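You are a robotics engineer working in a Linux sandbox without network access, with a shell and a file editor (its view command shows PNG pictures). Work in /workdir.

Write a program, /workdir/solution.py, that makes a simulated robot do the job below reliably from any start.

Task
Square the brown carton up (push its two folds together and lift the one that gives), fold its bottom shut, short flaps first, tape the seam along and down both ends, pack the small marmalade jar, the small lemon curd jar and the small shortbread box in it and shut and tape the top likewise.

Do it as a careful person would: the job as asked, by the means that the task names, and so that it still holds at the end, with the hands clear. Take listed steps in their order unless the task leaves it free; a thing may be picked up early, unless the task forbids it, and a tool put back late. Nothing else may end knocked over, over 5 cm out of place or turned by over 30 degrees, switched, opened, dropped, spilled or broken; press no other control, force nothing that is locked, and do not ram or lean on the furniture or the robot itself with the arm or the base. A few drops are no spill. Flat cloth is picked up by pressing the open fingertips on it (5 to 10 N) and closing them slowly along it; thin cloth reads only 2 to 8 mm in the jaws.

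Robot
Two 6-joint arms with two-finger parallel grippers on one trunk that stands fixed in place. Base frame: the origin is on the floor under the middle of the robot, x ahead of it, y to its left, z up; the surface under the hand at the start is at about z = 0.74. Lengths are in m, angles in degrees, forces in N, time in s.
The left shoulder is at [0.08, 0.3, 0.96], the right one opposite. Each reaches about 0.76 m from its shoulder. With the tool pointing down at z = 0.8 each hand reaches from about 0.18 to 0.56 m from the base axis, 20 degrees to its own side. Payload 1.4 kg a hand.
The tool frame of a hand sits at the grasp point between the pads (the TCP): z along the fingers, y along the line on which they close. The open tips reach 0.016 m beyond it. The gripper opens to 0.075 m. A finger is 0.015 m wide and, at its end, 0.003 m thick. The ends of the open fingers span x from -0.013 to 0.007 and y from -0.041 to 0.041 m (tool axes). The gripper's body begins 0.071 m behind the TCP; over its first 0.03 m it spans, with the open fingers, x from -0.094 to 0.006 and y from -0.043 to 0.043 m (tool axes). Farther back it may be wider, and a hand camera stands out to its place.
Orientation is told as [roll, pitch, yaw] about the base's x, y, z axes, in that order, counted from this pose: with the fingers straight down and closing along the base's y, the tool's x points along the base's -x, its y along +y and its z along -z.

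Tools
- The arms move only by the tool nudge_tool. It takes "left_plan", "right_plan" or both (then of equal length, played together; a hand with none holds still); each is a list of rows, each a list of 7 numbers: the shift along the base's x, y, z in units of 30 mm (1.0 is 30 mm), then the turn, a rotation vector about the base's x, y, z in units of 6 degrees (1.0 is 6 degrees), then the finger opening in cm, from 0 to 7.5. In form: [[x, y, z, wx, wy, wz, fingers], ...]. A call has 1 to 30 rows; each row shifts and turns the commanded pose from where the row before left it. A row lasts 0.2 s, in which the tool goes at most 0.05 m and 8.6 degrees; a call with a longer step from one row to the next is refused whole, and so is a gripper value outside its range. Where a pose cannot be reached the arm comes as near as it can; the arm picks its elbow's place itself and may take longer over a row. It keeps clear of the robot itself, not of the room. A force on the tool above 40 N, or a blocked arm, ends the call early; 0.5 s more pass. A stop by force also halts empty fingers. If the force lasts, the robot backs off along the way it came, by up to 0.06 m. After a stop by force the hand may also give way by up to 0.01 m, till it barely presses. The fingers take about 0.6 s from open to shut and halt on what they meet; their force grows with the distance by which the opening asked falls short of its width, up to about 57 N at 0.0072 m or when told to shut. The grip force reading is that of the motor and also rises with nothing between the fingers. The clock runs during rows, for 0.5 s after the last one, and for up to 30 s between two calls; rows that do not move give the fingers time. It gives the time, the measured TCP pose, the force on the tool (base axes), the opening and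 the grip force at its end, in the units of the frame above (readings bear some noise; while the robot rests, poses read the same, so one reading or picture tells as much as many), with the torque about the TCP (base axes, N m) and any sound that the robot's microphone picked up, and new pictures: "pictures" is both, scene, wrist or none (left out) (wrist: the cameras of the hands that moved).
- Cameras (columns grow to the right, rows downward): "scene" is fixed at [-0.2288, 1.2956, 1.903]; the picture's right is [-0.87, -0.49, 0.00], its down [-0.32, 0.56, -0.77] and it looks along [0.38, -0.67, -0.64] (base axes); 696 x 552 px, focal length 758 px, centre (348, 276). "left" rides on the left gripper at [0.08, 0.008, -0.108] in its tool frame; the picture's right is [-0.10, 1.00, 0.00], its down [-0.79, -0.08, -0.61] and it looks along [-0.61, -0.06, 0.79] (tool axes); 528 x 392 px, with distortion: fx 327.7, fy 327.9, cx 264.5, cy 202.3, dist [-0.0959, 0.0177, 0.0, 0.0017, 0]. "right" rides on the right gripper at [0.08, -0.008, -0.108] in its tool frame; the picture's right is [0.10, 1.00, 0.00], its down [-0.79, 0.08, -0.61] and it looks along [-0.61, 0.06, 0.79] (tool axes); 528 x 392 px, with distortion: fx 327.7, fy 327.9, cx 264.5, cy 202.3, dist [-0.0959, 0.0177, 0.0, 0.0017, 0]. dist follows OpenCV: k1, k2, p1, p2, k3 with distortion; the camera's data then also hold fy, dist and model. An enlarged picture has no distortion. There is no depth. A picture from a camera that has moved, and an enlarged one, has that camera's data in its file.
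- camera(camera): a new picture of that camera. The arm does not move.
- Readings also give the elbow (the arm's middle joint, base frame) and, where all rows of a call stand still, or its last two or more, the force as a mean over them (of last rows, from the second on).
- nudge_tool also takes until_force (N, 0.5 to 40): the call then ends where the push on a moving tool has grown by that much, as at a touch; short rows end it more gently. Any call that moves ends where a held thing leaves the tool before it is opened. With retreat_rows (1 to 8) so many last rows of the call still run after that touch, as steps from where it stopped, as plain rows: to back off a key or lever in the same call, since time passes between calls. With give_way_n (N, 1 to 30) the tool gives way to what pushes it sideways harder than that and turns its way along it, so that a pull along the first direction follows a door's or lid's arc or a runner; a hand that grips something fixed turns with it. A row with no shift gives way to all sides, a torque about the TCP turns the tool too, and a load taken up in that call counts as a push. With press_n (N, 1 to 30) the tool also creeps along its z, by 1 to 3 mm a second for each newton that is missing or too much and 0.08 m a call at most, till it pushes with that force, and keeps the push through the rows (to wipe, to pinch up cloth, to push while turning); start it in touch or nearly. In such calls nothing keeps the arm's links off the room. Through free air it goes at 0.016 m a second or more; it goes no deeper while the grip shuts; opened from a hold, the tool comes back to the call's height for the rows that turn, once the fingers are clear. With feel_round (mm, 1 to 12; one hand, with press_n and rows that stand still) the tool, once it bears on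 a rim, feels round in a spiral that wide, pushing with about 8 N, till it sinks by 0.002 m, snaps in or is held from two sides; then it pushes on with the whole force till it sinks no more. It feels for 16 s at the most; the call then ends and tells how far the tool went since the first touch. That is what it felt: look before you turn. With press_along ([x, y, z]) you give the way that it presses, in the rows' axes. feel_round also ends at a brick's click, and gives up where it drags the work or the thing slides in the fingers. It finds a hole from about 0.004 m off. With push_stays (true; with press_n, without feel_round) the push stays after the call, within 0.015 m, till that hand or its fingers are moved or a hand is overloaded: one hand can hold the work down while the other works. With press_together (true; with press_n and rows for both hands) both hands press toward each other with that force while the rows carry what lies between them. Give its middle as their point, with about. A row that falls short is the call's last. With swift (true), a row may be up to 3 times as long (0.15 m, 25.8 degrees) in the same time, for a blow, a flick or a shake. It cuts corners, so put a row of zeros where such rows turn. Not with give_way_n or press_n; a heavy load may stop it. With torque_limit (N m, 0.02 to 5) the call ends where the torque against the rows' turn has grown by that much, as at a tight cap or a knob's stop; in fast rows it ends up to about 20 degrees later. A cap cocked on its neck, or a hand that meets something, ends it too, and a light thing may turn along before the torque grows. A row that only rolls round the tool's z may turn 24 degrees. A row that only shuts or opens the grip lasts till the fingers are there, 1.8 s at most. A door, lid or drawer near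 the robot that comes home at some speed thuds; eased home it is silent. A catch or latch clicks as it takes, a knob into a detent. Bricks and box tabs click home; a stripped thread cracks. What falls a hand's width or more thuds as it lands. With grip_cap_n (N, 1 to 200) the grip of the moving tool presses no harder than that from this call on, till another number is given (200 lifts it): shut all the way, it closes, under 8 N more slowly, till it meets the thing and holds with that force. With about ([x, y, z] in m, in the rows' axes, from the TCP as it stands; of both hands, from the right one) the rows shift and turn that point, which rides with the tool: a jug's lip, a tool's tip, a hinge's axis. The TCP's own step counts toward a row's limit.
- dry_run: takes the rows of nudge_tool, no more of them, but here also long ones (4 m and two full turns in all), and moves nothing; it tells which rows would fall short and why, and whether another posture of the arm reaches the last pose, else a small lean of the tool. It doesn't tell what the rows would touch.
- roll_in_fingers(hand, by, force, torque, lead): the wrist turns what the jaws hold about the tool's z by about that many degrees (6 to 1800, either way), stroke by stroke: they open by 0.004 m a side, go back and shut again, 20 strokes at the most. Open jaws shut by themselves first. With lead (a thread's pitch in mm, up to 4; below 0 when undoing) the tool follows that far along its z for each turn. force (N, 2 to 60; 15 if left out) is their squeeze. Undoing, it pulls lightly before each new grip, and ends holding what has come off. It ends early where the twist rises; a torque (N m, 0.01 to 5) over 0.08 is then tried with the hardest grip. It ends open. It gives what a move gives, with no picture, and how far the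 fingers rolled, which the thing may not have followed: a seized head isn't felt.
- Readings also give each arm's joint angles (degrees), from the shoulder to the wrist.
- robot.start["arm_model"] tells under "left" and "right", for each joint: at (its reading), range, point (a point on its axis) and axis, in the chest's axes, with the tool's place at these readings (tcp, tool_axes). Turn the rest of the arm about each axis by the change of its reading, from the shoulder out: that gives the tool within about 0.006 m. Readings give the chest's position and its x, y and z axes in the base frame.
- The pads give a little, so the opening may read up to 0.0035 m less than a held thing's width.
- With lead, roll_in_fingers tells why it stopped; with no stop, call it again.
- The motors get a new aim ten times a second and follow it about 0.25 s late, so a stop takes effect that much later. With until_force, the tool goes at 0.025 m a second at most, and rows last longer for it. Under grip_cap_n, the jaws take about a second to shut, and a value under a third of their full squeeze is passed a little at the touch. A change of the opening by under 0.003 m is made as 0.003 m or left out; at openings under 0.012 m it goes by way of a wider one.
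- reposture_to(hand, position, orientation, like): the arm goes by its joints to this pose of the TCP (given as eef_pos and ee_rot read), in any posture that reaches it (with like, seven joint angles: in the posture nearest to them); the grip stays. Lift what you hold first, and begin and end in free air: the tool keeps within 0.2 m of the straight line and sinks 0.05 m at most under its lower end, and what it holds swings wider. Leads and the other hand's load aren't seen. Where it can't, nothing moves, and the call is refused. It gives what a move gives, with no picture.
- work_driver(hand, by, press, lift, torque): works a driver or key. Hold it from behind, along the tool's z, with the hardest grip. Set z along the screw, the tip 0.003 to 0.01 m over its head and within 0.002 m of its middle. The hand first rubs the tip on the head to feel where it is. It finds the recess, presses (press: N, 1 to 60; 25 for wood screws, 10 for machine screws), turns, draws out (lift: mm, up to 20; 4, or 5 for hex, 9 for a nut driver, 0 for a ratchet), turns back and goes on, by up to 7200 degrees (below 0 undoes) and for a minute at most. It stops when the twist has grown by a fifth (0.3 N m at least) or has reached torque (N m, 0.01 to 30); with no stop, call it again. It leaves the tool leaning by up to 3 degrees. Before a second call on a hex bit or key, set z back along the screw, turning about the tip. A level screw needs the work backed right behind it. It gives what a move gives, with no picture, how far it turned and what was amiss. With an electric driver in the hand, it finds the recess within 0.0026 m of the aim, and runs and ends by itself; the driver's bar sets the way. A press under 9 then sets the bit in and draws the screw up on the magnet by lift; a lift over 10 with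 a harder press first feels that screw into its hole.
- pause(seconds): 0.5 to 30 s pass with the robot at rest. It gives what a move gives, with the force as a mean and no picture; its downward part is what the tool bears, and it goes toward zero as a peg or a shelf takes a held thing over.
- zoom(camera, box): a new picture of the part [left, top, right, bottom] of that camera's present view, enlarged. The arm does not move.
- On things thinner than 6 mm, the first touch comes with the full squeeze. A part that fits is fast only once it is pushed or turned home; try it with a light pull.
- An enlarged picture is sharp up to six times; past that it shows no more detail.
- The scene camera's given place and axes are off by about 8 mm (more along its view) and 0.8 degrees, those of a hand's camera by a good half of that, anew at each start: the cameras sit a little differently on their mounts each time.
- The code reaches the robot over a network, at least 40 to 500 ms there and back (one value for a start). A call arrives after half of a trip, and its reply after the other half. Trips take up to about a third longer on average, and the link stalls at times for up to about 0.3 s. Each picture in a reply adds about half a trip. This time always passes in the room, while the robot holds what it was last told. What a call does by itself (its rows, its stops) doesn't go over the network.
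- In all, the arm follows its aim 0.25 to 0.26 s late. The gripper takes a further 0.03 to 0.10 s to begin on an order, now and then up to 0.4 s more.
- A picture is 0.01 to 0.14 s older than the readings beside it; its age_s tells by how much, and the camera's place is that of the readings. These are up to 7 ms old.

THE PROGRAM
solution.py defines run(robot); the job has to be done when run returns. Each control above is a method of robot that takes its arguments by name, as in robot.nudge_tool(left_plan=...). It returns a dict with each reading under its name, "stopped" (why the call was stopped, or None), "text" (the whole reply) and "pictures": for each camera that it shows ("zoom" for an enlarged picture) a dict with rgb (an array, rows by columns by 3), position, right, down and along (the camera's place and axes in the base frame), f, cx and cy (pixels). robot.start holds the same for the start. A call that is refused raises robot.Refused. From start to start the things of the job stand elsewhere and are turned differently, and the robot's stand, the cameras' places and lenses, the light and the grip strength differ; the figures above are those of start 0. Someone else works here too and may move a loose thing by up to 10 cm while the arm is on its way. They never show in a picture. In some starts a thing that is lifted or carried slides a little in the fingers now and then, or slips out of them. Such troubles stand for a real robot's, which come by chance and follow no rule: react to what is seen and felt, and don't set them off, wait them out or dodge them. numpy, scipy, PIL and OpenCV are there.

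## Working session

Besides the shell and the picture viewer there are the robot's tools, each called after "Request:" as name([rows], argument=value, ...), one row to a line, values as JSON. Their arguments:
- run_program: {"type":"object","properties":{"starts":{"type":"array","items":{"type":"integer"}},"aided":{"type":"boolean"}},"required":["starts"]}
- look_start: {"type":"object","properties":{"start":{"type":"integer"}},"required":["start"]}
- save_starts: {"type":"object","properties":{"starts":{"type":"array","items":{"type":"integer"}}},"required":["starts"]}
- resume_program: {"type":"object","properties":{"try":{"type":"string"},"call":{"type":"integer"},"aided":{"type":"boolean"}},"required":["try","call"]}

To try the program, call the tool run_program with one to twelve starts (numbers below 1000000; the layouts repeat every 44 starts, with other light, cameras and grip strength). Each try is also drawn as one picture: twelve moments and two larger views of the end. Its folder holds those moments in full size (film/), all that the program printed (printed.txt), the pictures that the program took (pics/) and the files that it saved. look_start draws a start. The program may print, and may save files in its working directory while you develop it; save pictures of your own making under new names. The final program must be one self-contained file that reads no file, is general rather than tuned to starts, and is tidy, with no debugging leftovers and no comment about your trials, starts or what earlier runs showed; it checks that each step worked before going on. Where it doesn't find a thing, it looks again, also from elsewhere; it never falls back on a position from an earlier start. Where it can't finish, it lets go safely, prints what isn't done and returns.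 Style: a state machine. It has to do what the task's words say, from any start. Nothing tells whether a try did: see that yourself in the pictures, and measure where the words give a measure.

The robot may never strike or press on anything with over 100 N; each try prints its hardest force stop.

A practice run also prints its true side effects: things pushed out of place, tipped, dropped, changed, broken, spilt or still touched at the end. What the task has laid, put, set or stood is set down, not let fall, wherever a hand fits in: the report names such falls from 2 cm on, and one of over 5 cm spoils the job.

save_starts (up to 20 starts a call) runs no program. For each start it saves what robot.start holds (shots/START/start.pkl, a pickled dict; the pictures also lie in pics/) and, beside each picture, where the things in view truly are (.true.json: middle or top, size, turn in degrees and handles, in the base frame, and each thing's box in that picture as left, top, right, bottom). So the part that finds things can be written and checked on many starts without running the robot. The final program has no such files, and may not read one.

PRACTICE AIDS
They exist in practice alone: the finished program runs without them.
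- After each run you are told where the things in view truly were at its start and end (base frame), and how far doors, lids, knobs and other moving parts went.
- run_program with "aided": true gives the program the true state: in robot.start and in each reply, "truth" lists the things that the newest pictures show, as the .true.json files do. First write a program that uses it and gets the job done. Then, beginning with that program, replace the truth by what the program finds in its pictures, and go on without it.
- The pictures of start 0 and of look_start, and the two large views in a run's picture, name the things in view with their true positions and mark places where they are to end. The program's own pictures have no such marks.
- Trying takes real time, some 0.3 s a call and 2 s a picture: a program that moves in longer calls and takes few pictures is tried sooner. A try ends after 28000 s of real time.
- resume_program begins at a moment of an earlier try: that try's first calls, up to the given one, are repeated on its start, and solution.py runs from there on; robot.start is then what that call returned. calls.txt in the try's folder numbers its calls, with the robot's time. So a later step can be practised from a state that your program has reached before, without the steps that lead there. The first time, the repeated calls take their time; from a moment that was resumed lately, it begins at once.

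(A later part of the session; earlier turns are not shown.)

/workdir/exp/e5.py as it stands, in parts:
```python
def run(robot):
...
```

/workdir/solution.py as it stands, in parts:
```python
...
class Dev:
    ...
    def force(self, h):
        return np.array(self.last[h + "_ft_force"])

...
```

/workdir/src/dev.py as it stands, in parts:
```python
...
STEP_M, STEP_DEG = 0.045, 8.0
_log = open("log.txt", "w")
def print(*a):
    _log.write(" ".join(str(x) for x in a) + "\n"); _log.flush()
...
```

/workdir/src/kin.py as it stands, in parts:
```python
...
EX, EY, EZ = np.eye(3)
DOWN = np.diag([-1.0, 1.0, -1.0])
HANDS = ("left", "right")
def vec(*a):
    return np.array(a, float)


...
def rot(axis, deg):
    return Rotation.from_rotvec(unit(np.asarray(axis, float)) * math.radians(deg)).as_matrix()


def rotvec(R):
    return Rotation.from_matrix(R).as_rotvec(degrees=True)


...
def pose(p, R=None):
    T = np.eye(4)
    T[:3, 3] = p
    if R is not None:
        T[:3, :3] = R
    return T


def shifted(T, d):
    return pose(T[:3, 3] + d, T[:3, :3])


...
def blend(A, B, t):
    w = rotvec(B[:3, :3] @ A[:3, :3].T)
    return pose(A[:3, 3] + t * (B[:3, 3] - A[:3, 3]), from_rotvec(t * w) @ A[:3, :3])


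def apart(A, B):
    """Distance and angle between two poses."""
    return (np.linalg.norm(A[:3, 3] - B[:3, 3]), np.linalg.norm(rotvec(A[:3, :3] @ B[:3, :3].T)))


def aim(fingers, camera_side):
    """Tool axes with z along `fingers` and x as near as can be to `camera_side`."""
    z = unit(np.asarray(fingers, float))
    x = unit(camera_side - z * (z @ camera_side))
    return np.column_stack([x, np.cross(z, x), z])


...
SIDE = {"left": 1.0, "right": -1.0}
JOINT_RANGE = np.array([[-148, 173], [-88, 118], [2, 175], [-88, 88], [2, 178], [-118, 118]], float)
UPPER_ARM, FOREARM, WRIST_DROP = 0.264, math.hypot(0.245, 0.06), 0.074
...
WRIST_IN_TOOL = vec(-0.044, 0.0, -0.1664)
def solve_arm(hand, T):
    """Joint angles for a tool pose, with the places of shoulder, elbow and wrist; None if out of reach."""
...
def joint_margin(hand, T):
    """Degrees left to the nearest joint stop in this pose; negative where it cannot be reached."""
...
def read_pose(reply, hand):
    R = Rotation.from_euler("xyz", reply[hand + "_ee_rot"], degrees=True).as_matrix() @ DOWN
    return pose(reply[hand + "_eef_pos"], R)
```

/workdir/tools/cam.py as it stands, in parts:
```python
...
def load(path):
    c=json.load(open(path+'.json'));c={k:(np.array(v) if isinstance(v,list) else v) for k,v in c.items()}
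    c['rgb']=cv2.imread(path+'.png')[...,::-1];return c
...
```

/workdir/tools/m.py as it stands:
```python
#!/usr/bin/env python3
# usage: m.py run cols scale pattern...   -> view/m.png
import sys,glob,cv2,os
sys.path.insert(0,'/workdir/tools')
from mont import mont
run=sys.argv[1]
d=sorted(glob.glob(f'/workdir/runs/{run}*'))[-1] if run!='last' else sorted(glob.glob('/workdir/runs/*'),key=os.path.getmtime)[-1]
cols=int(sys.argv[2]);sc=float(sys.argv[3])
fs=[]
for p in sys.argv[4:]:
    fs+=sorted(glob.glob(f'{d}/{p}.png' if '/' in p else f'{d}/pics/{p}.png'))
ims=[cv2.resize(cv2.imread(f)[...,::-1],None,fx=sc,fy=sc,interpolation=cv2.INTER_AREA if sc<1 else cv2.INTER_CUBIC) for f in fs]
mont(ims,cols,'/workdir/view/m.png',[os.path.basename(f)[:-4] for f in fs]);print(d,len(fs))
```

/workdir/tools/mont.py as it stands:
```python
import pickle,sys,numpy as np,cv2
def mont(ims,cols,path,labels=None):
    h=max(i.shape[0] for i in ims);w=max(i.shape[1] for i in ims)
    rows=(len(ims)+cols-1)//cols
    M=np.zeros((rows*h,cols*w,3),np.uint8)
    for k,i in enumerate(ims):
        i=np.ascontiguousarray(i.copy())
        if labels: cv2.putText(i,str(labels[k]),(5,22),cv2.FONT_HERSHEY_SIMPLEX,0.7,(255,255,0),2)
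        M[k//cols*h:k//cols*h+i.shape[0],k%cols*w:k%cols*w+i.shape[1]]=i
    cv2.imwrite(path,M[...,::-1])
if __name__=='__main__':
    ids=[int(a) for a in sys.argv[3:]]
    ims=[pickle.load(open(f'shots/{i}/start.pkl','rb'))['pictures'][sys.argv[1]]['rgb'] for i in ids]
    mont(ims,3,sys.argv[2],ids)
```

```bash
cd /workdir; ./L; cat > tools/fr.py <<'E'
import sys,pickle,glob;sys.path[:0]=['tools','src']
from kin import *
np.set_printoptions(precision=2,suppress=True,linewidth=200)
ds=sorted(glob.glob('runs/*/data.pkl'))
D=pickle.load(open(ds[0],'rb'))
h='right';qp=None
for r in D[:18]:
    qc=solve_arm(h,r[h][0])[0];qm=solve_arm(h,r[h][4])[0]
    if qp is not None: print('dq',qc-qp,'err',qm-qc,r[h][2],r[h][3])
    qp=qc
for f in ds:
  D=pickle.load(open(f,'rb'))
  for h in HANDS:
    Q=np.array([solve_arm(h,r[h][0])[0] for r in D]);M=np.array([solve_arm(h,r[h][4])[0] for r in D])
    dq=np.diff(Q,axis=0);e=(M-Q)[1:]
    print(f[5:16],h,' | '.join(f"{e[dq[:,j]>4,j].mean():.2f}/{e[dq[:,j]<-4,j].mean():.2f} sd{e[dq[:,j]>4,j].std():.2f}" for j in range(6)))
E
python3 tools/fr.py
```

```text
dq [-29.54  -2.02  27.53 -26.88  29.27 -44.03] err [-0.08  0.56 -0.63  2.33 -1.96  2.  ] [4.2, 3.3, 1.6] [0.13, 0.13, -0.05]
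dq [0. 0. 0. 0. 0. 0.] err [-0.08  0.61 -0.64  0.81 -1.25  0.45] [3.2, 2.6, 1.6] [0.11, 0.13, -0.06]
dq [-0.14  1.26 -0.75 -0.58 -0.01 -0.16] err [ 0.06 -0.55  0.08  1.08 -1.15  0.49] [-3.3, 0.7, 1.1] [0.11, 0.15, -0.08]
dq [-0.18 -1.28  1.43 -0.25 -0.01 -0.21] err [ 0.16  0.68 -1.15  0.99 -1.15  0.28] [4.2, 2.7, 1.5] [0.11, 0.12, -0.04]
dq [ 0.08 -1.05  1.65 -0.56  0.    0.09] err [ 0.04  1.64 -1.09  1.21 -1.17  0.15] [8.4, 4.0, -0.3] [0.08, 0.12, -0.06]
dq [ 0.41  3.59 -8.87  5.49  0.02  0.47] err [-0.2  -1.25  1.18 -1.65 -1.14 -0.25] [-7.9, -2.7, -1.0] [0.17, -0.08, 0.02]
dq [-24.39 -14.63  11.34 -23.02 -58.   -13.69] err [ 0.33  1.45 -0.88  1.73  2.79  0.45] [8.7, -0.2, 1.2] [-0.08, 0.2, -0.11]
dq [18.43 -4.12  9.74 -4.3  29.34  5.94] err [-0.47  1.31 -0.87  1.74 -2.18 -1.05] [7.0, -1.1, 0.0] [0.07, 0.15, 0.11]
dq [-21.3    7.88 -22.23  28.62   3.52 -54.09] err [ 0.46 -1.19  1.93 -1.91 -1.21  0.73] [-8.8, 4.1, -3.9] [0.13, -0.17, -0.02]
dq [0. 0. 0. 0. 0. 0.] err [ 0.48 -1.08  1.82 -1.82 -1.06  0.61] [-7.8, 3.2, -2.0] [0.15, -0.18, -0.05]
dq [ 0.74 -0.92  1.01 -0.05  0.16  0.72] err [-0.06 -0.18  0.75 -1.55 -1.19 -0.14] [-3.2, 0.0, -2.1] [0.07, -0.17, 0.03]
dq [ 0.27  1.26 -1.05 -0.19  0.06  0.26] err [-0.21 -0.99  1.58 -1.4  -1.1  -0.32] [-8.7, 0.1, -3.7] [0.07, -0.14, 0.06]
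dq [-0.69  0.06  0.97 -1.06 -0.15 -0.68] err [ 0.16 -0.97  0.48 -0.28 -0.98  0.24] [-5.8, 1.2, -1.7] [0.12, -0.06, -0.03]
dq [ 2.25  1.33 -7.36  6.15  0.5   2.19] err [-0.63 -1.19  1.2  -1.45 -1.19 -0.78] [-8.1, -1.1, -3.2] [0.06, -0.16, 0.1]
dq [-29.28  -0.04  -4.17  16.01 -32.52  47.61] err [ 0.41  0.57 -0.57 -1.27  1.89 -1.43] [5.4, -4.0, 2.3] [-0.22, -0.05, 0.07]
dq [ 38.16 -16.48  23.48 -14.27  62.1   57.13] err [-0.65 -1.02 -0.89 -1.62 -3.03 -2.9 ] [-0.2, -2.0, 1.9] [0.13, -0.11, 0.08]
dq [ 12.42  40.66 -38.13  -4.58 -15.57 -40.53] err [-0.55 -2.23  2.24 -1.32  1.17  0.91] [-11.8, -4.0, -2.4] [-0.08, -0.18, -0.07]
011_start17 left -0.26/0.41 sd0.35 | -1.48/0.81 sd0.39 | -0.66/1.71 sd0.24 | -1.12/1.48 sd0.67 | -1.82/1.91 sd0.94 | -1.45/1.24 sd0.43
011_start17 right -0.51/0.41 sd0.11 | -1.37/0.92 sd0.48 | -0.80/1.16 sd0.10 | -1.36/0.76 sd0.50 | -2.11/1.99 sd0.64 | -1.69/1.12 sd0.71
011_start18 left 0.02/0.28 sd0.06 | -1.61/0.99 sd0.29 | -0.66/1.80 sd0.35 | -1.43/1.91 sd0.80 | -1.80/1.89 sd0.59 | -1.61/1.18 sd0.65
011_start18 right -0.43/0.23 sd0.18 | -1.42/0.68 sd0.47 | -0.76/1.25 sd0.28 | -0.96/0.61 sd0.48 | -1.96/1.57 sd0.66 | -2.01/1.40 sd0.71
```

```bash
cd /workdir; ls runs/011_start33 2>&1 | head; python3 - <<'E'
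import sys,pickle;sys.path[:0]=['src']
from kin import *
s=pickle.load(open('shots/33/start.pkl','rb'))
for h in HANDS: print(h,joint_margin(h,read_pose(s,h)))
E
python3 - <<'E'
s=open('/workdir/src/dev.py').read()
s=s.replace('_log = open("log.txt", "w")','import faulthandler\nfaulthandler.dump_traceback_later(900, exit=True)\n_log = open("log.txt", "w")')
open('/workdir/src/dev.py','w').write(s)
E
```

```text
log.txt
pics
printed.txt
solution.py
left 5.501802774818302
right 16.473201332860242
```

```bash
cd /workdir; cat >> src/kin.py <<'E'

def arm_frames(hand, q):
    """Tool pose for joint angles, with a point on each joint's axis and that axis."""
    s = SIDE[hand]
    R = rot(EZ, -s * q[0])
    p = vec(0.06, 0.3 * s, 0.96)
    points, axes = [p], [-s * EZ]
    links = ((vec(0.02, 0, 0), EY, q[1]), (vec(0, 0, UPPER_ARM), EY, q[2] - 90), (vec(0.245, 0, 0.06), EY, q[3] - 90),
             (vec(0, 0, -WRIST_DROP), s * EX, q[4] - 90), (np.zeros(3), s * EZ, q[5]))
    for offset, axis, angle in links:
        p = p + R @ offset
        points.append(p)
        axes.append(R @ axis)
        R = R @ rot(axis, angle)
    R = R @ DOWN
    return pose(p - R @ WRIST_IN_TOOL, R), np.array(points), np.array(axes)


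def jacobian(hand, q):
    T, points, axes = arm_frames(hand, q)
    return np.vstack([np.cross(axes, T[:3, 3] - points).T, axes.T])

E
cat > tools/fr.py <<'E'
import sys,pickle,glob;sys.path[:0]=['tools','src']
from kin import *
np.set_printoptions(precision=2,suppress=True,linewidth=200)
for f in sorted(glob.glob('runs/011*/data.pkl')):
  D=pickle.load(open(f,'rb'))
  for h in HANDS:
    Q=np.array([solve_arm(h,r[h][0])[0] for r in D]);M=np.array([solve_arm(h,r[h][4])[0] for r in D])
    print(f,h,'fk',max(apart(arm_frames(h,q)[0],r[h][4])[0] for q,r in zip(M,D)))
    tau=np.array([jacobian(h,q).T@np.r_[r[h][2],r[h][3]] for q,r in zip(M,D)])
    e=M-Q
    for j in range(6):
        a,b=np.polyfit(tau[1:,j],e[1:,j],1);print('  j',j,'kp %.1f'%(57.3/a),'off %.2f'%b,'res %.2f'%np.std(e[1:,j]-a*tau[1:,j]-b),'tau sd %.2f'%tau[1:,j].std(),'tau0 %.2f'%tau[0,j],end=';')
        if j%2: print()
E
timeout 100 python3 tools/fr.py
```

```text
runs/011_start17/data.pkl left fk 3.510833468576701e-16
  j 0 kp 571.4 off 0.09 res 0.38 tau sd 0.94 tau0 -0.26;  j 1 kp -80.0 off -0.53 res 0.88 tau sd 0.95 tau0 0.06;
  j 2 kp 132.9 off 0.09 res 0.34 tau sd 2.57 tau0 -0.04;  j 3 kp -361.3 off 0.02 res 1.16 tau sd 1.71 tau0 -0.10;
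  j 4 kp 690.3 off 0.07 res 1.47 tau sd 0.22 tau0 0.14;  j 5 kp 18.7 off 0.30 res 0.88 tau sd 0.15 tau0 -0.04;
runs/011_start17/data.pkl right fk 3.764949453935611e-16
  j 0 kp 198.1 off -0.07 res 0.34 tau sd 0.68 tau0 -0.03;  j 1 kp -60.6 off -0.00 res 0.66 tau sd 0.96 tau0 -0.11;
  j 2 kp 150.3 off 0.05 res 0.35 tau sd 2.58 tau0 -0.10;  j 3 kp -114.8 off -0.09 res 0.93 tau sd 1.70 tau0 -0.02;
  j 4 kp 23.7 off -0.08 res 1.33 tau sd 0.28 tau0 -0.01;  j 5 kp 26.8 off -0.10 res 0.82 tau sd 0.22 tau0 0.00;
runs/011_start18/data.pkl left fk 4.509747244882934e-16
  j 0 kp 560.7 off 0.12 res 0.26 tau sd 0.85 tau0 -0.24;  j 1 kp -58.4 off -0.69 res 0.89 tau sd 0.80 tau0 0.16;
  j 2 kp 125.6 off 0.25 res 0.38 tau sd 2.39 tau0 -0.19;  j 3 kp -260.4 off -0.16 res 1.39 tau sd 1.65 tau0 -0.36;
  j 4 kp 699.2 off 0.02 res 1.36 tau sd 0.23 tau0 0.12;  j 5 kp 16.4 off 0.25 res 0.89 tau sd 0.15 tau0 -0.03;
runs/011_start18/data.pkl right fk 3.554447978966673e-16
  j 0 kp 202.1 off -0.02 res 0.30 tau sd 0.65 tau0 -0.11;  j 1 kp -79.9 off -0.40 res 0.69 tau sd 0.95 tau0 -0.06;
  j 2 kp 132.8 off 0.15 res 0.38 tau sd 2.42 tau0 0.14;  j 3 kp -139.1 off -0.01 res 0.83 tau sd 1.59 tau0 0.21;
  j 4 kp 24.6 off -0.20 res 1.24 tau sd 0.26 tau0 0.05;  j 5 kp 22.8 off 0.02 res 1.03 tau sd 0.21 tau0 -0.05;
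```

```bash
cd /workdir; cat > tools/fr.py <<'E'
import sys,pickle,glob;sys.path[:0]=['tools','src']
from kin import *
np.set_printoptions(precision=2,suppress=True,linewidth=200)
E=[];T1=[];T2=[];T3=[];S=[]
for f in sorted(glob.glob('runs/011*/data.pkl')):
  D=pickle.load(open(f,'rb'))
  for h in HANDS:
    Q=np.array([solve_arm(h,r[h][0])[0] for r in D]);M=np.array([solve_arm(h,r[h][4])[0] for r in D])
    e=(M-Q)[1:];E.append(e-e.mean(0))
    for L,fn in ((T1,lambda q,r:jacobian(h,q)[:3].T@r[2]),(T2,lambda q,r:jacobian(h,q)[3:].T@r[3]),(T3,lambda q,r:jacobian(h,q)[3:].T@np.cross(r[4][:3,:3]@WRIST_IN_TOOL,r[2]))):
        t=np.array([fn(q,r[h]) for q,r in zip(M,D)])[1:];L.append(t-t.mean(0))
E,T1,T2,T3=map(np.vstack,(E,T1,T2,T3))
for j in range(6):
    A=np.c_[T1[:,j],T2[:,j],T3[:,j]];x=np.linalg.lstsq(A,E[:,j],rcond=None)[0]
    print(j,x,'res',np.std(E[:,j]-A@x).round(2),'of',E[:,j].std().round(2))
    t=T1[:,j]+T2[:,j]+T3[:,j];a=t@E[:,j]/(t@t);print('   at wrist kp',57.3/a,np.std(E[:,j]-a*t),t.std())
E
timeout 100 python3 tools/fr.py
```

```text
0 [ 0.64 -0.43  0.89] res 0.23 of 0.36
   at wrist kp 104.99598919446846 0.26966951803723754 0.42605987257266376
1 [0.81 0.3  1.48] res 0.28 of 1.1
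   at wrist kp 32.53166378660013 0.6300654730884617 0.5123713316816539
2 [ 0.56 -0.11  0.33] res 0.36 of 1.12
   at wrist kp 73.89732711084783 0.3664333087523035 1.3615827211620737
3 [0.38 9.88 0.64] res 0.48 of 1.24
   at wrist kp -73.48723651851236 1.1766577776870604 0.5188320881472754
4 [-0.42 10.27  0.42] res 0.49 of 1.43
   at wrist kp 5.487480294150072 0.5240521836195663 0.1271910130225568
5 [ 0.31  9.44 -0.31] res 0.74 of 1.04
   at wrist kp 5.895369897617742 0.7421017593748996 0.07477348881620481
```

```bash
cd /workdir; cat > src/motion.py <<'E'

# ---------------------------------------------------------------- moving the arms

class Trouble(Exception):
    """A step cannot go on as planned."""


TIP = 0.016
JOINT_LAG = vec(0.4, 1.1, 1.0, 1.2, 1.4, 1.0)


def lean(toward, deg):
    return -EZ * math.cos(math.radians(deg)) + toward * math.sin(math.radians(deg))


def tip(p, R):
    """The tool pose that puts the fingertips at p."""
    return pose(p - R[:, 2] * TIP, R)


def tip_of(T):
    return T[:3, 3] + T[:3, 2] * TIP


class Arm:
    """One arm: where it is wanted, what it was told, and how far each joint must be led against its friction."""

    def __init__(self, hand, reply):
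        self.hand = hand
        self.grip = min(7.5, round(reply[hand + "_gripper_width"] * 100, 1))
        self.bias = np.zeros(6)
        self.lag = JOINT_LAG.copy()
        self.forget(read_pose(reply, hand))

    def forget(self, T):
        self.goal, self.told = T, T
        self.q = self.joints(T)
        self.way = np.zeros(6)
        self.trim = np.zeros(6)
        self.run = np.zeros(6)

    def joints(self, T):
        found = solve_arm(self.hand, T)
        if found is None:
            raise Trouble(f"the {self.hand} hand cannot reach {np.round(T[:3, 3], 3)}")
        return found[0]

    def order(self):
        q = self.q + self.bias + self.way * self.lag + self.trim
        return arm_frames(self.hand, np.clip(q, JOINT_RANGE[:, 0] + 0.5, JOINT_RANGE[:, 1] - 0.5))[0]

    def head_for(self, T):
        """The order that brings the arm one step on, to T."""
        q = self.joints(T)
        dq = q - self.q
        self.run = np.where(self.run * dq >= 0, self.run + dq, dq)
        flips = (np.abs(self.run) > 0.15) & (np.sign(self.run) != self.way)
        self.way = np.where(flips, np.sign(self.run), self.way)
        self.trim[flips] = 0
        self.q, self.goal = q, T
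        return self.order()

    def learn(self, T):
        """Take in how a move through free air ended."""
        short = np.clip(self.q - self.joints(T), -2, 2)
        went = np.abs(self.run) > 2.0
        self.bias += np.where(went, 0.35 * short, 0)
        self.lag = np.clip(self.lag + np.where(went, 0.25 * short * self.way, 0), 0.5 * JOINT_LAG, 1.8 * JOINT_LAG)

    def correct(self, T):
        """The order that takes up what is left between T and the goal."""
        short = self.q - self.joints(T)
        off = np.abs(short) > 0.12
        back = off & (np.sign(short) != self.way)
        self.trim = np.where(back, 0, self.trim + np.where(off, short, 0))
        self.way = np.where(back, np.sign(short), self.way)
        self.run = np.where(back, 0, self.run)
        return self.order()


class Mover:
    """Both arms, moved along paths of tool poses in the base frame."""

    def __init__(self, robot):
        self.robot = robot
        self.last = robot.start
        self.arms = {h: Arm(h, robot.start) for h in HANDS}

    def take(self, reply):
        self.last = reply
        return reply

    def at(self, hand):
        return read_pose(self.last, hand)

    def goal(self, hand):
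        return self.arms[hand].goal

    def width(self, hand):
        return self.last[hand + "_gripper_width"]

    def miss(self, hand):
        """How far the fingertips are from where they were sent."""
        return tip_of(self.at(hand)) - tip_of(self.goal(hand))

    def send(self, orders, **options):
        """Play lists of orders, one for each hand; False if a call was cut short."""
        hands = list(orders)
        rows, told = {h: [] for h in hands}, {h: [self.arms[h].told] for h in hands}
        for ends in zip(*orders.values()):
            starts = [told[h][-1] for h in hands]
            gaps = np.array([apart(A, B) for A, B in zip(starts, ends)])
            n = max(1, math.ceil((gaps / (0.048, 8.3)).max()))
            for h, A, B in zip(hands, starts, ends):
                step = [*((B[:3, 3] - A[:3, 3]) / 0.03 / n), *(rotvec(B[:3, :3] @ A[:3, :3].T) / 6 / n), self.arms[h].grip]
                rows[h] += [[float(x) for x in step]] * n
                told[h] += [blend(A, B, (i + 1) / n) for i in range(n)]
        total = len(rows[hands[0]])
        size = math.ceil(total / math.ceil(total / 30))
        for a in range(0, total, size):
            reply = self.take(self.robot.nudge_tool(**{h + "_plan": rows[h][a:a + size] for h in hands}, **options))
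            if reply["stopped"] or "out of reach" in reply["text"]:
                for h in hands:
                    self.arms[h].forget(self.at(h))
                return False
            for h in hands:
                self.arms[h].told = told[h][min(total, a + size)]
        return True

    def go(self, paths, step=0.03, deg=5.5, grip=None, rest=0, free=False, **options):
        """Move hands through their lists of poses, in step with each other."""
        paths = {h: p if isinstance(p, list) else [p] for h, p in paths.items()}
        poses = {h: [self.goal(h)] for h in paths}
        for i in range(max(map(len, paths.values()))):
            legs = {h: (poses[h][-1], p[min(i, len(p) - 1)]) for h, p in paths.items()}
            n = max(1, math.ceil((np.array([apart(*leg) for leg in legs.values()]) / (step, deg)).max() - 1e-6))
            for h, leg in legs.items():
                poses[h] += [blend(*leg, (k + 1) / n) for k in range(n)]
        for h in paths:
            for T in poses[h]:
                self.arms[h].joints(T)
            if grip is not None:
                self.arms[h].grip = grip
        orders = {h: [self.arms[h].head_for(T) for T in p[1:] + p[-1:] * rest] for h, p in poses.items()}
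        done = self.send(orders, **options)
        if done and free:
            for h in paths:
                self.arms[h].learn(self.at(h))
        return done

    def settle(self, hands, within=0.002, tries=3):
        """Take up the last millimetres of a move in free air."""
        for _ in range(tries):
            off = [h for h in hands if np.linalg.norm(self.miss(h)) > within or apart(self.at(h), self.goal(h))[1] > 1.2]
            if not off:
                return
            self.send({h: [self.arms[h].correct(self.at(h))] for h in off})

    def fingers(self, hand, opening, **options):
        self.arms[hand].grip = opening
        self.send({hand: [self.arms[hand].told] * 3}, **options)
        return self.width(hand)

E
cat > src/dev.py <<'E'

# ---- dev only
import json, pickle, faulthandler, time
faulthandler.dump_traceback_later(1500, exit=True)
np.set_printoptions(precision=4, suppress=True, linewidth=200)
_log = open("log.txt", "w")
def log(*a):
    _log.write(" ".join(str(x) for x in a) + "\n"); _log.flush()
def save(name, obj):
    pickle.dump(obj, open(name + ".pkl", "wb"))
def mm(v): return np.round(np.asarray(v) * 1000).astype(int)

class DevMixin:
    truth = None
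    def take(self, r):
        if self.truth is None: self.truth = {}
        if "left_eef_pos" in r: self.last = r
        if "truth" in r:
            self.seen = r["truth"] or []
            for t in self.seen:
                self.truth[t["name"].replace("brown ", "").replace("small ", "")] = t
        if "left_eef_pos" in r:
            extra = [l for l in r["text"].split("\n") if not l.startswith(("left_", "right_", "clock", "chest", "left joints", "right joints"))]
            if extra or r["stopped"]: log("   >>", r["clock"], r["stopped"], extra)
        return r

    def show(self, tag, hands=HANDS):
        r = self.last
        for h in hands:
            T = self.at(h)
            log(f"{tag} {r['clock']} {h[0]} tip={mm(tip_of(T))} e={mm(self.miss(h))} de={np.round(rotvec(T[:3,:3]@self.goal(h)[:3,:3].T)).astype(int)} F={np.round(r[h+'_ft_force']).astype(int)} w={r[h+'_gripper_width']*1000:.1f}")

    def angles(self, gun=False):
        ab = lambda n: "".join(x[0] for x in n.split()[2:])
        T = sorted(getattr(self, "seen", []), key=lambda t: t["name"])
        log("   truth:", " ".join(f"{ab(t['name'])[:2]}={t['now']:.0f}" for t in T if "now" in t),
              " ".join(f"| {t['name'][-6:]} {mm(t.get('centre', t.get('top')))} y{t.get('yaw')} t{t.get('tilt')}" for t in T
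                       if t["name"] == "brown carton" or gun and "gun" in t["name"] or "tape" in t["name"] and "gun" not in t["name"]))

    def pic(self, cam, box=None):
        r = self.robot.zoom(camera=cam, box=[int(b) for b in box]) if box is not None else self.robot.camera(camera=cam)
        self.take(r)
        c = next(iter(r["pictures"].values()))
        if cam == "scene" and box is None: self.scene_cam = c
        return c

    def zoom_at(self, p, size):
        c = getattr(self, "scene_cam", None) or self.robot.start["pictures"].get("scene") or self.pic("scene")
        d = np.asarray(p) - c["position"]
        z = d @ c["along"]
        u, v = c["cx"] + c["f"] * (d @ c["right"]) / z, c["cy"] + c["f"] * (d @ c["down"]) / z
        w = min(c["f"] * size / z / 2, 347)
        u = min(max(u, w), 696 - w); hh = w * 552 / 696; v = min(max(v, hh), 552 - hh)
        return self.pic("scene", [u - w, v - hh, u + w, v + hh])

class Dev(DevMixin, Mover):
    def __init__(self, robot):
        Mover.__init__(self, robot); self.take(robot.start)
    def mv(self, left=None, right=None, **kw):
        return self.go({h: p for h, p in (("left", left), ("right", right)) if p is not None}, **kw)
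E
cat > mk.sh <<'E'
#!/bin/bash
cat src/kin.py src/motion.py src/dev.py "$@" > solution.py; python3 -m py_compile solution.py; grep -n "while " solution.py; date
E
cat > exp/e4.py <<'E'
def touch_table(d,hands):
    d.go({h:shifted(d.goal(h),vec(0,0,0.728-tip_of(d.goal(h))[2])) for h in hands},step=0.006)
    d.show('touch',hands)
    return {h:tip_of(d.at(h))[2] for h in hands}
def run(robot):
    d=Dev(robot)
    c=d.truth['carton']; u=rot(EZ,c['yaw'])@EX; w=np.cross(EZ,u); C=vec(c['centre'][0],c['centre'][1],0.74)
    LF=C-0.1*u; H=C+0.1*u
    RL=aim(lean(u,50),-w)
    def RR(b): return aim(lean(-u,b),-w)
    L0=tip(LF-0.02*u+EZ*0.03,RL); R0=tip(H+0.16*u+EZ*0.03,RR(35))
    d.mv(left=shifted(L0,EZ*0.1),right=shifted(R0,EZ*0.1),grip=0,free=True); d.show('above')
    d.mv(left=L0,right=R0,free=True); d.show('above')
    d.settle(HANDS); d.show('settled')
    z=touch_table(d,HANDS)
    L1=tip(LF-0.02*u+EZ*(z['left']-0.74+0.004),RL); R1=tip(H+0.16*u+EZ*(z['right']-0.74+0.004),RR(35))
    d.mv(left=L1,right=R1,step=0.01); d.show('up'); d.settle(HANDS,0.0015); d.show('up')
    L2=shifted(L1,u*0.02); R2=shifted(R1,-u*0.02)
    d.mv(left=L2,right=R2,step=0.005); d.show('in'); d.zoom_at(H,0.5); d.angles()
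    d.mv(right=shifted(R2,-u*0.015),left=shifted(L2,-EZ*0.01),step=0.004); d.show('in2'); d.zoom_at(H,0.5); d.angles()
    def arc(a,r): return tip(H+r*(u*math.cos(math.radians(a))+EZ*math.sin(math.radians(a))),RR(35+a*0.2))
    a0=0
    for a1 in (10,30,60,90,110):
        d.mv(right=[arc(a,0.122-min(a,40)*0.0002) for a in np.arange(a0+2.5,a1+0.1,2.5)]); d.show(f'a{a1}'); d.zoom_at(H,0.5); d.angles(); a0=a1
    d.mv(right=shifted(d.goal('right'),u*0.12),step=0.01); d.show('rel'); d.zoom_at(H,0.5); d.angles()
    d.take(robot.pause(seconds=10)); d.pic('scene'); d.angles()
E
./mk.sh exp/e4.py
```

```text
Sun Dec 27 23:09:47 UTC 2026
```

Request:
run_program(starts=[5], aided=true)

```text
start 5: the program ran to its end; ended at 42 s after 28 calls; force stops 0; side effects: gr carton left is still touched; gr carton right is still touched; gr curd is still touched; picture: runs/012_start5/film.png
truly, at the start (base frame, m): brown carton middle [0.409, 0.027, 0.742], turned -108.0 degrees; small marmalade jar middle [0.412, 0.291, 0.771], turned 4.0 degrees; brown carton inside top [0.371, 0.039, 0.813], turned -108.0 degrees; small lemon curd jar middle [0.606, 0.209, 0.771], turned -21.0 degrees; small shortbread box middle [0.539, -0.32, 0.76], turned 8.0 degrees; brown carton back bottom flap middle [0.289, -0.081, 0.751], turned to 0.0 degrees (shut 90.0, open 0.0); brown carton back wall middle [0.366, -0.106, 0.751], turned to 178.0 degrees (shut 90.0, open 0.0); brown carton back top flap middle [0.444, -0.13, 0.751], turned to 0.0 degrees (shut 90.0, open 0.0); brown carton front bottom flap middle [0.331, 0.052, 0.742], turned to 0.0 degrees (shut 90.0, open 0.0); brown carton left bottom flap middle [0.344, 0.08, 0.748], turned to 0.0 degrees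 (shut 90.0, open 0.0); brown carton left wall middle [0.418, 0.056, 0.748], turned to 2.0 degrees (shut 90.0, open 0.0); brown carton front top flap middle [0.486, 0.003, 0.742], turned to 0.0 degrees (shut 90.0, open 0.0); brown carton left top flap middle [0.491, 0.033, 0.748], turned to 0.0 degrees (shut 90.0, open 0.0)
truly, at the end (base frame, m): brown carton middle [0.448, 0.049, 0.774], turned -117.0 degrees; small marmalade jar middle [0.412, 0.291, 0.771], turned 4.0 degrees; brown carton inside top [0.423, 0.088, 0.842], turned -117.0 degrees; small lemon curd jar middle [0.597, 0.174, 0.776], turned -5.0 degrees; small shortbread box middle [0.539, -0.32, 0.76], turned 8.0 degrees; brown carton left wall middle [0.461, 0.077, 0.77], turned to 2.0 degrees (shut 90.0, open 0.0); brown carton right wall middle [0.376, -0.094, 0.831], turned to 2.0 degrees (shut 90.0, open 0.0); brown carton left bottom flap middle [0.392, 0.111, 0.77], turned to 0.0 degrees (shut 90.0, open 0.0); brown carton left top flap middle [0.531, 0.042, 0.77], turned to 0.0 degrees (shut 90.0, open 0.0); brown carton front bottom flap middle [0.375, 0.086, 0.774], turned to 0.0 degrees (shut 90.0, open 0.0); brown carton back wall middle [0.39, -0.067, 0.827], turned to 178.0 degrees (shut 90.0, open 0.0); brown carton right bottom flap middle [0.307, -0.059, 0.831], turned to -0.0 degrees (shut 90.0, open 0.0); brown carton front top flap middle [0.521, 0.013, 0.774], turned to 0.0 degrees (shut 90.0, open 0.0); brown carton back top flap middle [0.463, -0.103, 0.827], turned to 0.0 degrees (shut 90.0, open 0.0); brown carton back bottom flap middle [0.317, -0.03, 0.827], turned to 0.0 degrees (shut 90.0, open 0.0); carton leaflet middle [0.804, 0.007, 0.873], turned -98.0 degrees
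truly, parts that move: brown carton back bottom flap turns from 90 (shut) to 0 (open) degrees: 0 at the start, 0 to 0 on the way, 0 at the end; brown carton back wall turns from 90 (shut) to 0 (open) degrees: 178 at the start, 178 to 178 on the way, 178 at the end; brown carton back top flap turns from 90 (shut) to 0 (open) degrees: 0 at the start, 0 to 0 on the way, 0 at the end; brown carton front bottom flap turns from 90 (shut) to 0 (open) degrees: 0 at the start, 0 to 0 on the way, 0 at the end; brown carton left bottom flap turns from 90 (shut) to 0 (open) degrees: 0 at the start, 0 to 0 on the way, 0 at the end; brown carton left wall turns from 90 (shut) to 0 (open) degrees: 2 at the start, 2 to 2.1 on the way, 2 at the end; brown carton front top flap turns from 90 (shut) to 0 (open) degrees: 0 at the start, 0 to 0 on the way, 0 at the end; brown carton left top flap turns from 90 (shut) to 0 (open) degrees: 0 at the start, 0 to 0 on the way, 0 at the end
```

```bash
cd /workdir; ./L; tools/m.py last 4 0.72 '*_zoom'
```

```text
above 3.4 l tip=[440 142 870] e=[-6  1  0] de=[0 1 0] F=[-13   0  -1] w=0.0
above 3.4 r tip=[ 327 -221  868] e=[-2  0 -2] de=[-1  1  0] F=[-1  1  5] w=0.0
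above 4.8 l tip=[441 140 768] e=[-5 -1 -2] de=[-1  1  0] F=[0 1 2] w=0.0
above 4.8 r tip=[ 321 -218  772] e=[-7  2  2] de=[1 1 0] F=[1 0 4] w=0.0
settled 7.2 l tip=[447 140 771] e=[ 1 -1  1] de=[0 0 0] F=[-1  1 -5] w=0.0
settled 7.2 r tip=[ 327 -218  771] e=[-2  2  1] de=[0 0 0] F=[-6  0  2] w=0.0
touch 9.2 l tip=[452 140 748] e=[ 6 -1 20] de=[-1  0  0] F=[-14   2  10] w=0.0
touch 9.2 r tip=[ 328 -218  740] e=[-1  3 12] de=[ 2  0 -1] F=[-3 -9 17] w=0.0
up 10.5 l tip=[446 140 750] e=[ 0 -1 -3] de=[-1  0  0] F=[13  2 -4] w=0.0
up 10.5 r tip=[ 328 -215  746] e=[0 5 2] de=[2 0 0] F=[ 4 -2 -6] w=0.0
up 12.8 l tip=[447 141 753] e=[0 0 1] de=[0 0 0] F=[11  1 -4] w=0.0
up 12.8 r tip=[ 329 -221  744] e=[1 0 0] de=[0 0 0] F=[-6  1  3] w=0.0
in 14.2 l tip=[442 124 754] e=[2 2 2] de=[0 0 0] F=[13  2 -5] w=0.0
in 14.2 r tip=[ 337 -203  742] e=[ 2 -2 -1] de=[ 0 -1  0] F=[-6  0  4] w=0.0
   truth: bb=0 bt=0 bw=178 fb=0 ft=0 lb=0 lt=0 lw=2 | carton [409  26 742] y-108.0 t0
in2 15.7 l tip=[448 122 754] e=[ 8  0 11] de=[-1 -1  0] F=[-15   3   8] w=0.0
in2 15.7 r tip=[ 338 -201  741] e=[ -2 -14  -3] de=[-2  1 -2] F=[ -8 -10   9] w=0.0
   truth: bb=0 bt=0 bw=178 fb=0 ft=0 lb=0 lt=0 lw=2 | carton [412  26 742] y-109.0 t0
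a10 17.2 l tip=[450 124 754] e=[11  2 12] de=[-1 -1  1] F=[-5  4  6] w=0.0
a10 17.2 r tip=[ 335 -195  750] e=[ -7 -15 -11] de=[-4  2 -1] F=[ 0 -8 -6] w=0.0
   truth: bb=0 bt=0 bw=178 fb=0 ft=0 lb=0 lt=0 lw=2 | carton [414  29 744] y-110.0 t1
a30 19.6 l tip=[453 128 754] e=[13  5 11] de=[ 0 -1  1] F=[-4  5  7] w=0.0
a30 19.6 r tip=[ 336 -189  779] e=[-11 -25 -19] de=[-7  3 -2] F=[ -3 -10  -6] w=0.0
   truth: bb=0 bt=0 bw=178 fb=0 ft=0 lb=0 lt=0 lw=2 | carton [415  33 753] y-110.0 t6
a60 22.7 l tip=[462 142 754] e=[22 20 11] de=[ 0 -2  3] F=[ 1 12  9] w=0.0
a60 22.7 r tip=[ 337 -165  803] e=[-23 -43 -36] de=[-11   6  -3] F=[ -7 -18  -4] w=0.0
   truth: bb=0 bt=0 bw=178 fb=0 ft=0 lb=0 lt=0 lw=2 | carton [423  49 759] y-112.0 t10
a90 25.8 l tip=[487 164 753] e=[47 42 10] de=[ 4 -8  4] F=[ 4 16 10] w=0.0
a90 25.8 r tip=[ 327 -123  795] e=[-51 -55 -59] de=[-14  15  -5] F=[-17 -23   7] w=0.0
   truth: bb=0 bt=0 bw=178 fb=0 ft=0 lb=0 lt=0 lw=2 | carton [439  77 757] y-119.0 t9
a110 28.1 l tip=[518 173 751] e=[78 51  9] de=[  5 -16   4] F=[ 7 16  9] w=0.0
a110 28.1 r tip=[318 -91 770] e=[-72 -60 -77] de=[-17  20  -4] F=[-18 -20   6] w=0.0
   truth: bb=0 bt=0 bw=178 fb=0 ft=0 lb=0 lt=0 lw=2 | carton [461  93 749] y-128.0 t5
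rel 31.2 l tip=[479 110 767] e=[ 39 -12  24] de=[ -4 -10   0] F=[-2 -1  7] w=0.0
rel 31.2 r tip=[ 352 -146  843] e=[-1 -1 -4] de=[0 1 0] F=[ 4  1 -5] w=0.0
   truth: bb=0 bt=0 bw=178 fb=0 ft=0 lb=0 lt=0 lw=2 | carton [449  50 774] y-116.0 t19
   truth: bb=0 bt=0 bw=178 fb=0 ft=0 lb=0 lt=0 lw=2 | carton [448  49 774] y-117.0 t19
/workdir/runs/012_start5 8
```

View /workdir/view/m.png

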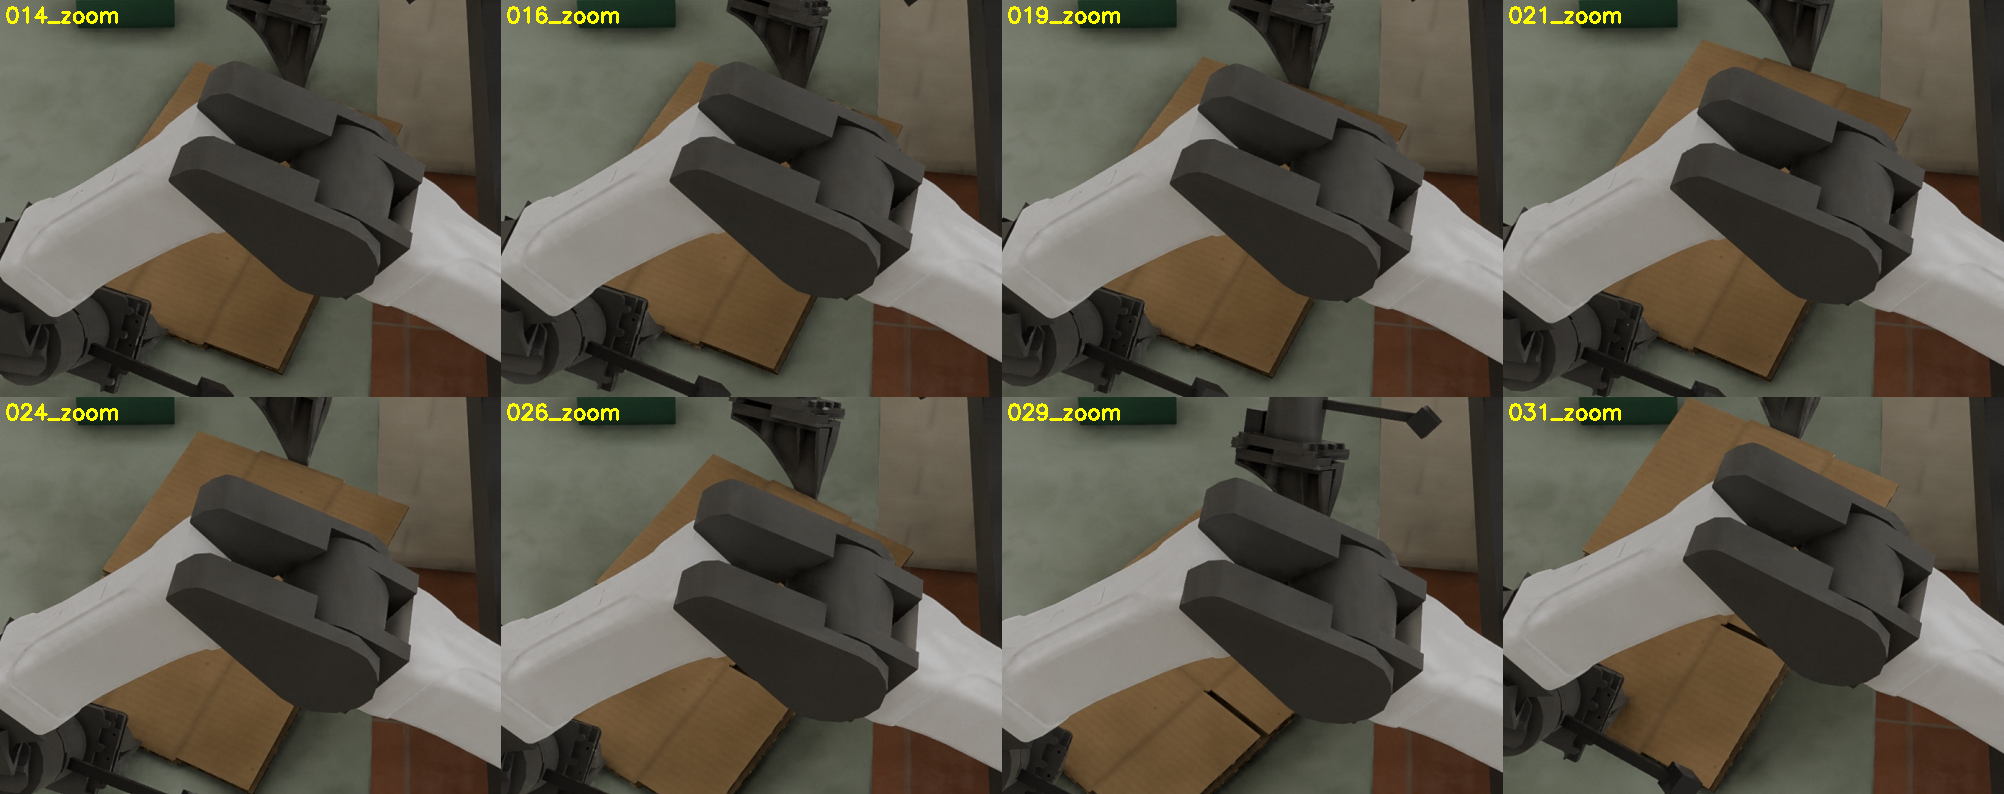

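```bash
cd /workdir
python3 - <<'E'
s=open('/workdir/src/motion.py').read()
s=s.replace('''JOINT_LAG = vec(0.4, 1.1, 1.0, 1.2, 1.4, 1.0)
''','''JOINT_LAG = vec(0.4, 1.1, 1.0, 1.2, 1.4, 1.0)
JOINT_STIFFNESS = vec(80, 80, 80, 10, 10, 10)
''')
s=s.replace('''        self.run = np.zeros(6)

    def joints''','''        self.run = np.zeros(6)
        self.push = np.zeros(3)

    def joints''')
s=s.replace('''        self.lag = JOINT_LAG.copy()
''','''        self.lag = JOINT_LAG.copy()
        self.push_point = vec(0, 0, TIP)
        self.load, self.load_point = 0.0, np.zeros(3)
''')
s=s.replace('''        q = self.q + self.bias + self.way * self.lag + self.trim
''','''        R, weight = self.goal[:3, :3], self.load * EZ
        wrench = np.r_[self.push + weight, np.cross(R @ self.push_point, self.push) + np.cross(R @ self.load_point, weight)]
        give = np.degrees(jacobian(self.hand, self.q).T @ wrench / JOINT_STIFFNESS)
        q = self.q + self.bias + self.way * self.lag + self.trim + give
''')
s=s.replace('''    def head_for(self, T):
        """The order that brings the arm one step on, to T."""
''','''    def head_for(self, T, push):
        """The order that brings the arm one step on, to T, pushing there with the given force."""
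''')
s=s.replace('self.q, self.goal = q, T','self.q, self.goal, self.push = q, T, push')
old=s[s.index('    def go(self'):s.index('        done = self.send(orders')]
new='''    def go(self, paths, step=0.03, deg=5.5, grip=None, rest=0, free=False, **options):
        """Move hands in step through their lists of stations: poses, or pairs of a pose and a force to push with."""
        paths = {h: [s if isinstance(s, tuple) else (s, np.zeros(3)) for s in (p if isinstance(p, list) else [p])]
                 for h, p in paths.items()}
        steps = {h: [(self.goal(h), self.arms[h].push)] for h in paths}
        for i in range(max(map(len, paths.values()))):
            legs = {h: (*steps[h][-1], *p[min(i, len(p) - 1)]) for h, p in paths.items()}
            sizes = np.array([(*apart(A, B), np.linalg.norm(g - f)) for A, f, B, g in legs.values()])
            n = max(1, math.ceil((sizes / (step, deg, 3.0)).max() - 1e-6))
            for h, (A, f, B, g) in legs.items():
                steps[h] += [(blend(A, B, t), f + t * (g - f)) for t in np.arange(1, n + 1) / n]
        for h in paths:
            for T, _ in steps[h]:
                self.arms[h].joints(T)
            if grip is not None:
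                self.arms[h].grip = grip
        orders = {h: [self.arms[h].head_for(*s) for s in p[1:] + p[-1:] * rest] for h, p in steps.items()}
'''
s=s.replace(old,new)
open('/workdir/src/motion.py','w').write(s)
s=open('/workdir/src/dev.py').read()
s=s.replace('''f"{tag} {r['clock']} {h[0]}''','''f"{tag} {r['clock']}/{time.time()-_t0:.0f} {h[0]}''').replace('_log = open','_t0 = time.time()\n_log = open')
open('/workdir/src/dev.py','w').write(s)
E
cat > exp/e4.py <<'E'
def run(robot):
    d=Dev(robot)
    c=d.truth['carton']; u=rot(EZ,c['yaw'])@EX; w=np.cross(EZ,u); C=vec(c['centre'][0],c['centre'][1],0.74)
    LF=C-0.1*u; H=C+0.1*u
    RL=aim(lean(u,33),-w); RR=aim(lean(-u,40),-w)
    L0=tip(LF-0.015*u+EZ*0.02,RL); R0=tip(H+0.155*u+EZ*0.02,RR)
    d.mv(left=[shifted(L0,EZ*0.1),L0],right=[shifted(R0,EZ*0.1),R0],grip=0,free=True)
    d.settle(HANDS,0.003,1)
    d.mv(left=shifted(L0,-EZ*0.03),right=shifted(R0,-EZ*0.03),step=0.008); d.show('touch')
    z={h:tip_of(d.at(h))[2] for h in HANDS}
    L1=tip(LF-0.015*u+EZ*(z['left']-0.74+0.002),RL); R1=tip(H+0.155*u+EZ*(z['right']-0.74+0.007),RR)
    d.mv(left=L1,right=R1,step=0.01); d.settle(HANDS,0.0015,2)
    L2=shifted(L1,u*0.016-EZ*0.002); R2=shifted(R1,-u*0.018)
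    d.mv(left=L2,right=R2,step=0.006); d.show('in')
    d.pic('left',[150,80,380,250]); d.pic('right',[150,80,380,250])
    gap=lambda: (tip_of(d.at('right'))-tip_of(d.at('left')))@u
    g0=gap(); log('gap',g0)
    for F in (6,12,18,24,30):
        d.mv(left=(L2,u*F-EZ*2),right=(R2,-u*F)); d.show(f'F{F}'); log('gap',gap())
        if gap()<g0-0.015: break
    d.pic('left',[150,80,380,250]); d.pic('right',[150,80,380,250]); d.zoom_at(H,0.5); d.angles()
    d.mv(left=(L2,u*F-EZ*2),right=(shifted(R2,EZ*0.03),-u*F),step=0.006); d.show('lift'); log('gap',gap()); d.zoom_at(H,0.5); d.angles()
E
./mk.sh exp/e4.py
```

```text
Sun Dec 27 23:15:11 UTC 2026
```

Request:
run_program(starts=[17], aided=true)

```text
start 17: the program ran to its end; ended at 17 s after 17 calls; force stops 0; side effects: gr carton is still touched; gr carton right is still touched; picture: runs/013_start17/film.png
truly, at the start (base frame, m): brown carton middle [0.421, 0.073, 0.742], turned -95.0 degrees; small marmalade jar middle [0.397, 0.376, 0.771], turned 36.0 degrees; brown carton inside top [0.382, 0.076, 0.813], turned -95.0 degrees; small lemon curd jar middle [0.524, 0.442, 0.771], turned 104.0 degrees; small shortbread box middle [0.574, -0.13, 0.76], turned 68.0 degrees; brown carton back bottom flap middle [0.329, -0.06, 0.751], turned to 0.0 degrees (shut 90.0, open 0.0); brown carton left bottom flap middle [0.346, 0.109, 0.748], turned to 0.0 degrees (shut 90.0, open 0.0); brown carton back wall middle [0.41, -0.067, 0.751], turned to 178.0 degrees (shut 90.0, open 0.0); brown carton front bottom flap middle [0.34, 0.079, 0.742], turned to 0.0 degrees (shut 90.0, open 0.0); brown carton left wall middle [0.424, 0.103, 0.748], turned to 2.0 degrees (shut 90.0, open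 0.0); brown carton back top flap middle [0.491, -0.073, 0.751], turned to 0.0 degrees (shut 90.0, open 0.0); brown carton left top flap middle [0.501, 0.097, 0.748], turned to 0.0 degrees (shut 90.0, open 0.0); brown carton front top flap middle [0.502, 0.066, 0.742], turned to 0.0 degrees (shut 90.0, open 0.0); red tape gun middle [0.532, -0.289, 0.769], turned 3.0 degrees
truly, at the end (base frame, m): brown carton middle [0.425, 0.075, 0.752], turned -95.0 degrees; small marmalade jar middle [0.397, 0.376, 0.771], turned 36.0 degrees; brown carton inside top [0.387, 0.086, 0.823], turned -95.0 degrees; small lemon curd jar middle [0.524, 0.442, 0.771], turned 104.0 degrees; small shortbread box middle [0.574, -0.13, 0.76], turned 68.0 degrees; brown carton left wall middle [0.428, 0.105, 0.755], turned to 2.0 degrees (shut 90.0, open 0.0); brown carton right wall middle [0.41, -0.094, 0.771], turned to 2.0 degrees (shut 90.0, open 0.0); brown carton left bottom flap middle [0.351, 0.113, 0.755], turned to 0.0 degrees (shut 90.0, open 0.0); brown carton left top flap middle [0.505, 0.098, 0.755], turned to 0.0 degrees (shut 90.0, open 0.0); brown carton back wall middle [0.413, -0.063, 0.774], turned to 178.0 degrees (shut 90.0, open 0.0); brown carton right bottom flap middle [0.333, -0.086, 0.771], turned to -0.0 degrees (shut 90.0, open 0.0); brown carton front bottom flap middle [0.345, 0.082, 0.752], turned to 0.0 degrees (shut 90.0, open 0.0); brown carton front top flap middle [0.506, 0.067, 0.752], turned to 0.0 degrees (shut 90.0, open 0.0); brown carton back bottom flap middle [0.332, -0.055, 0.774], turned to 0.0 degrees (shut 90.0, open 0.0); brown carton back top flap middle [0.494, -0.07, 0.774], turned to 0.0 degrees (shut 90.0, open 0.0); red tape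 gun middle [0.532, -0.289, 0.769], turned 3.0 degrees
truly, parts that move: brown carton back bottom flap turns from 90 (shut) to 0 (open) degrees: 0 at the start, 0 to 0 on the way, 0 at the end; brown carton left bottom flap turns from 90 (shut) to 0 (open) degrees: 0 at the start, 0 to 0 on the way, 0 at the end; brown carton back wall turns from 90 (shut) to 0 (open) degrees: 178 at the start, 178 to 178 on the way, 178 at the end; brown carton front bottom flap turns from 90 (shut) to 0 (open) degrees: 0 at the start, 0 to 0 on the way, 0 at the end; brown carton left wall turns from 90 (shut) to 0 (open) degrees: 2 at the start, 2 to 2 on the way, 2 at the end; brown carton back top flap turns from 90 (shut) to 0 (open) degrees: 0 at the start, 0 to 0 on the way, 0 at the end; brown carton left top flap turns from 90 (shut) to 0 (open) degrees: 0 at the start, 0 to 0 on the way, 0 at the end; brown carton front top flap turns from 90 (shut) to 0 (open) degrees: 0 at the start, 0 to 0 on the way, 0 at the end
```

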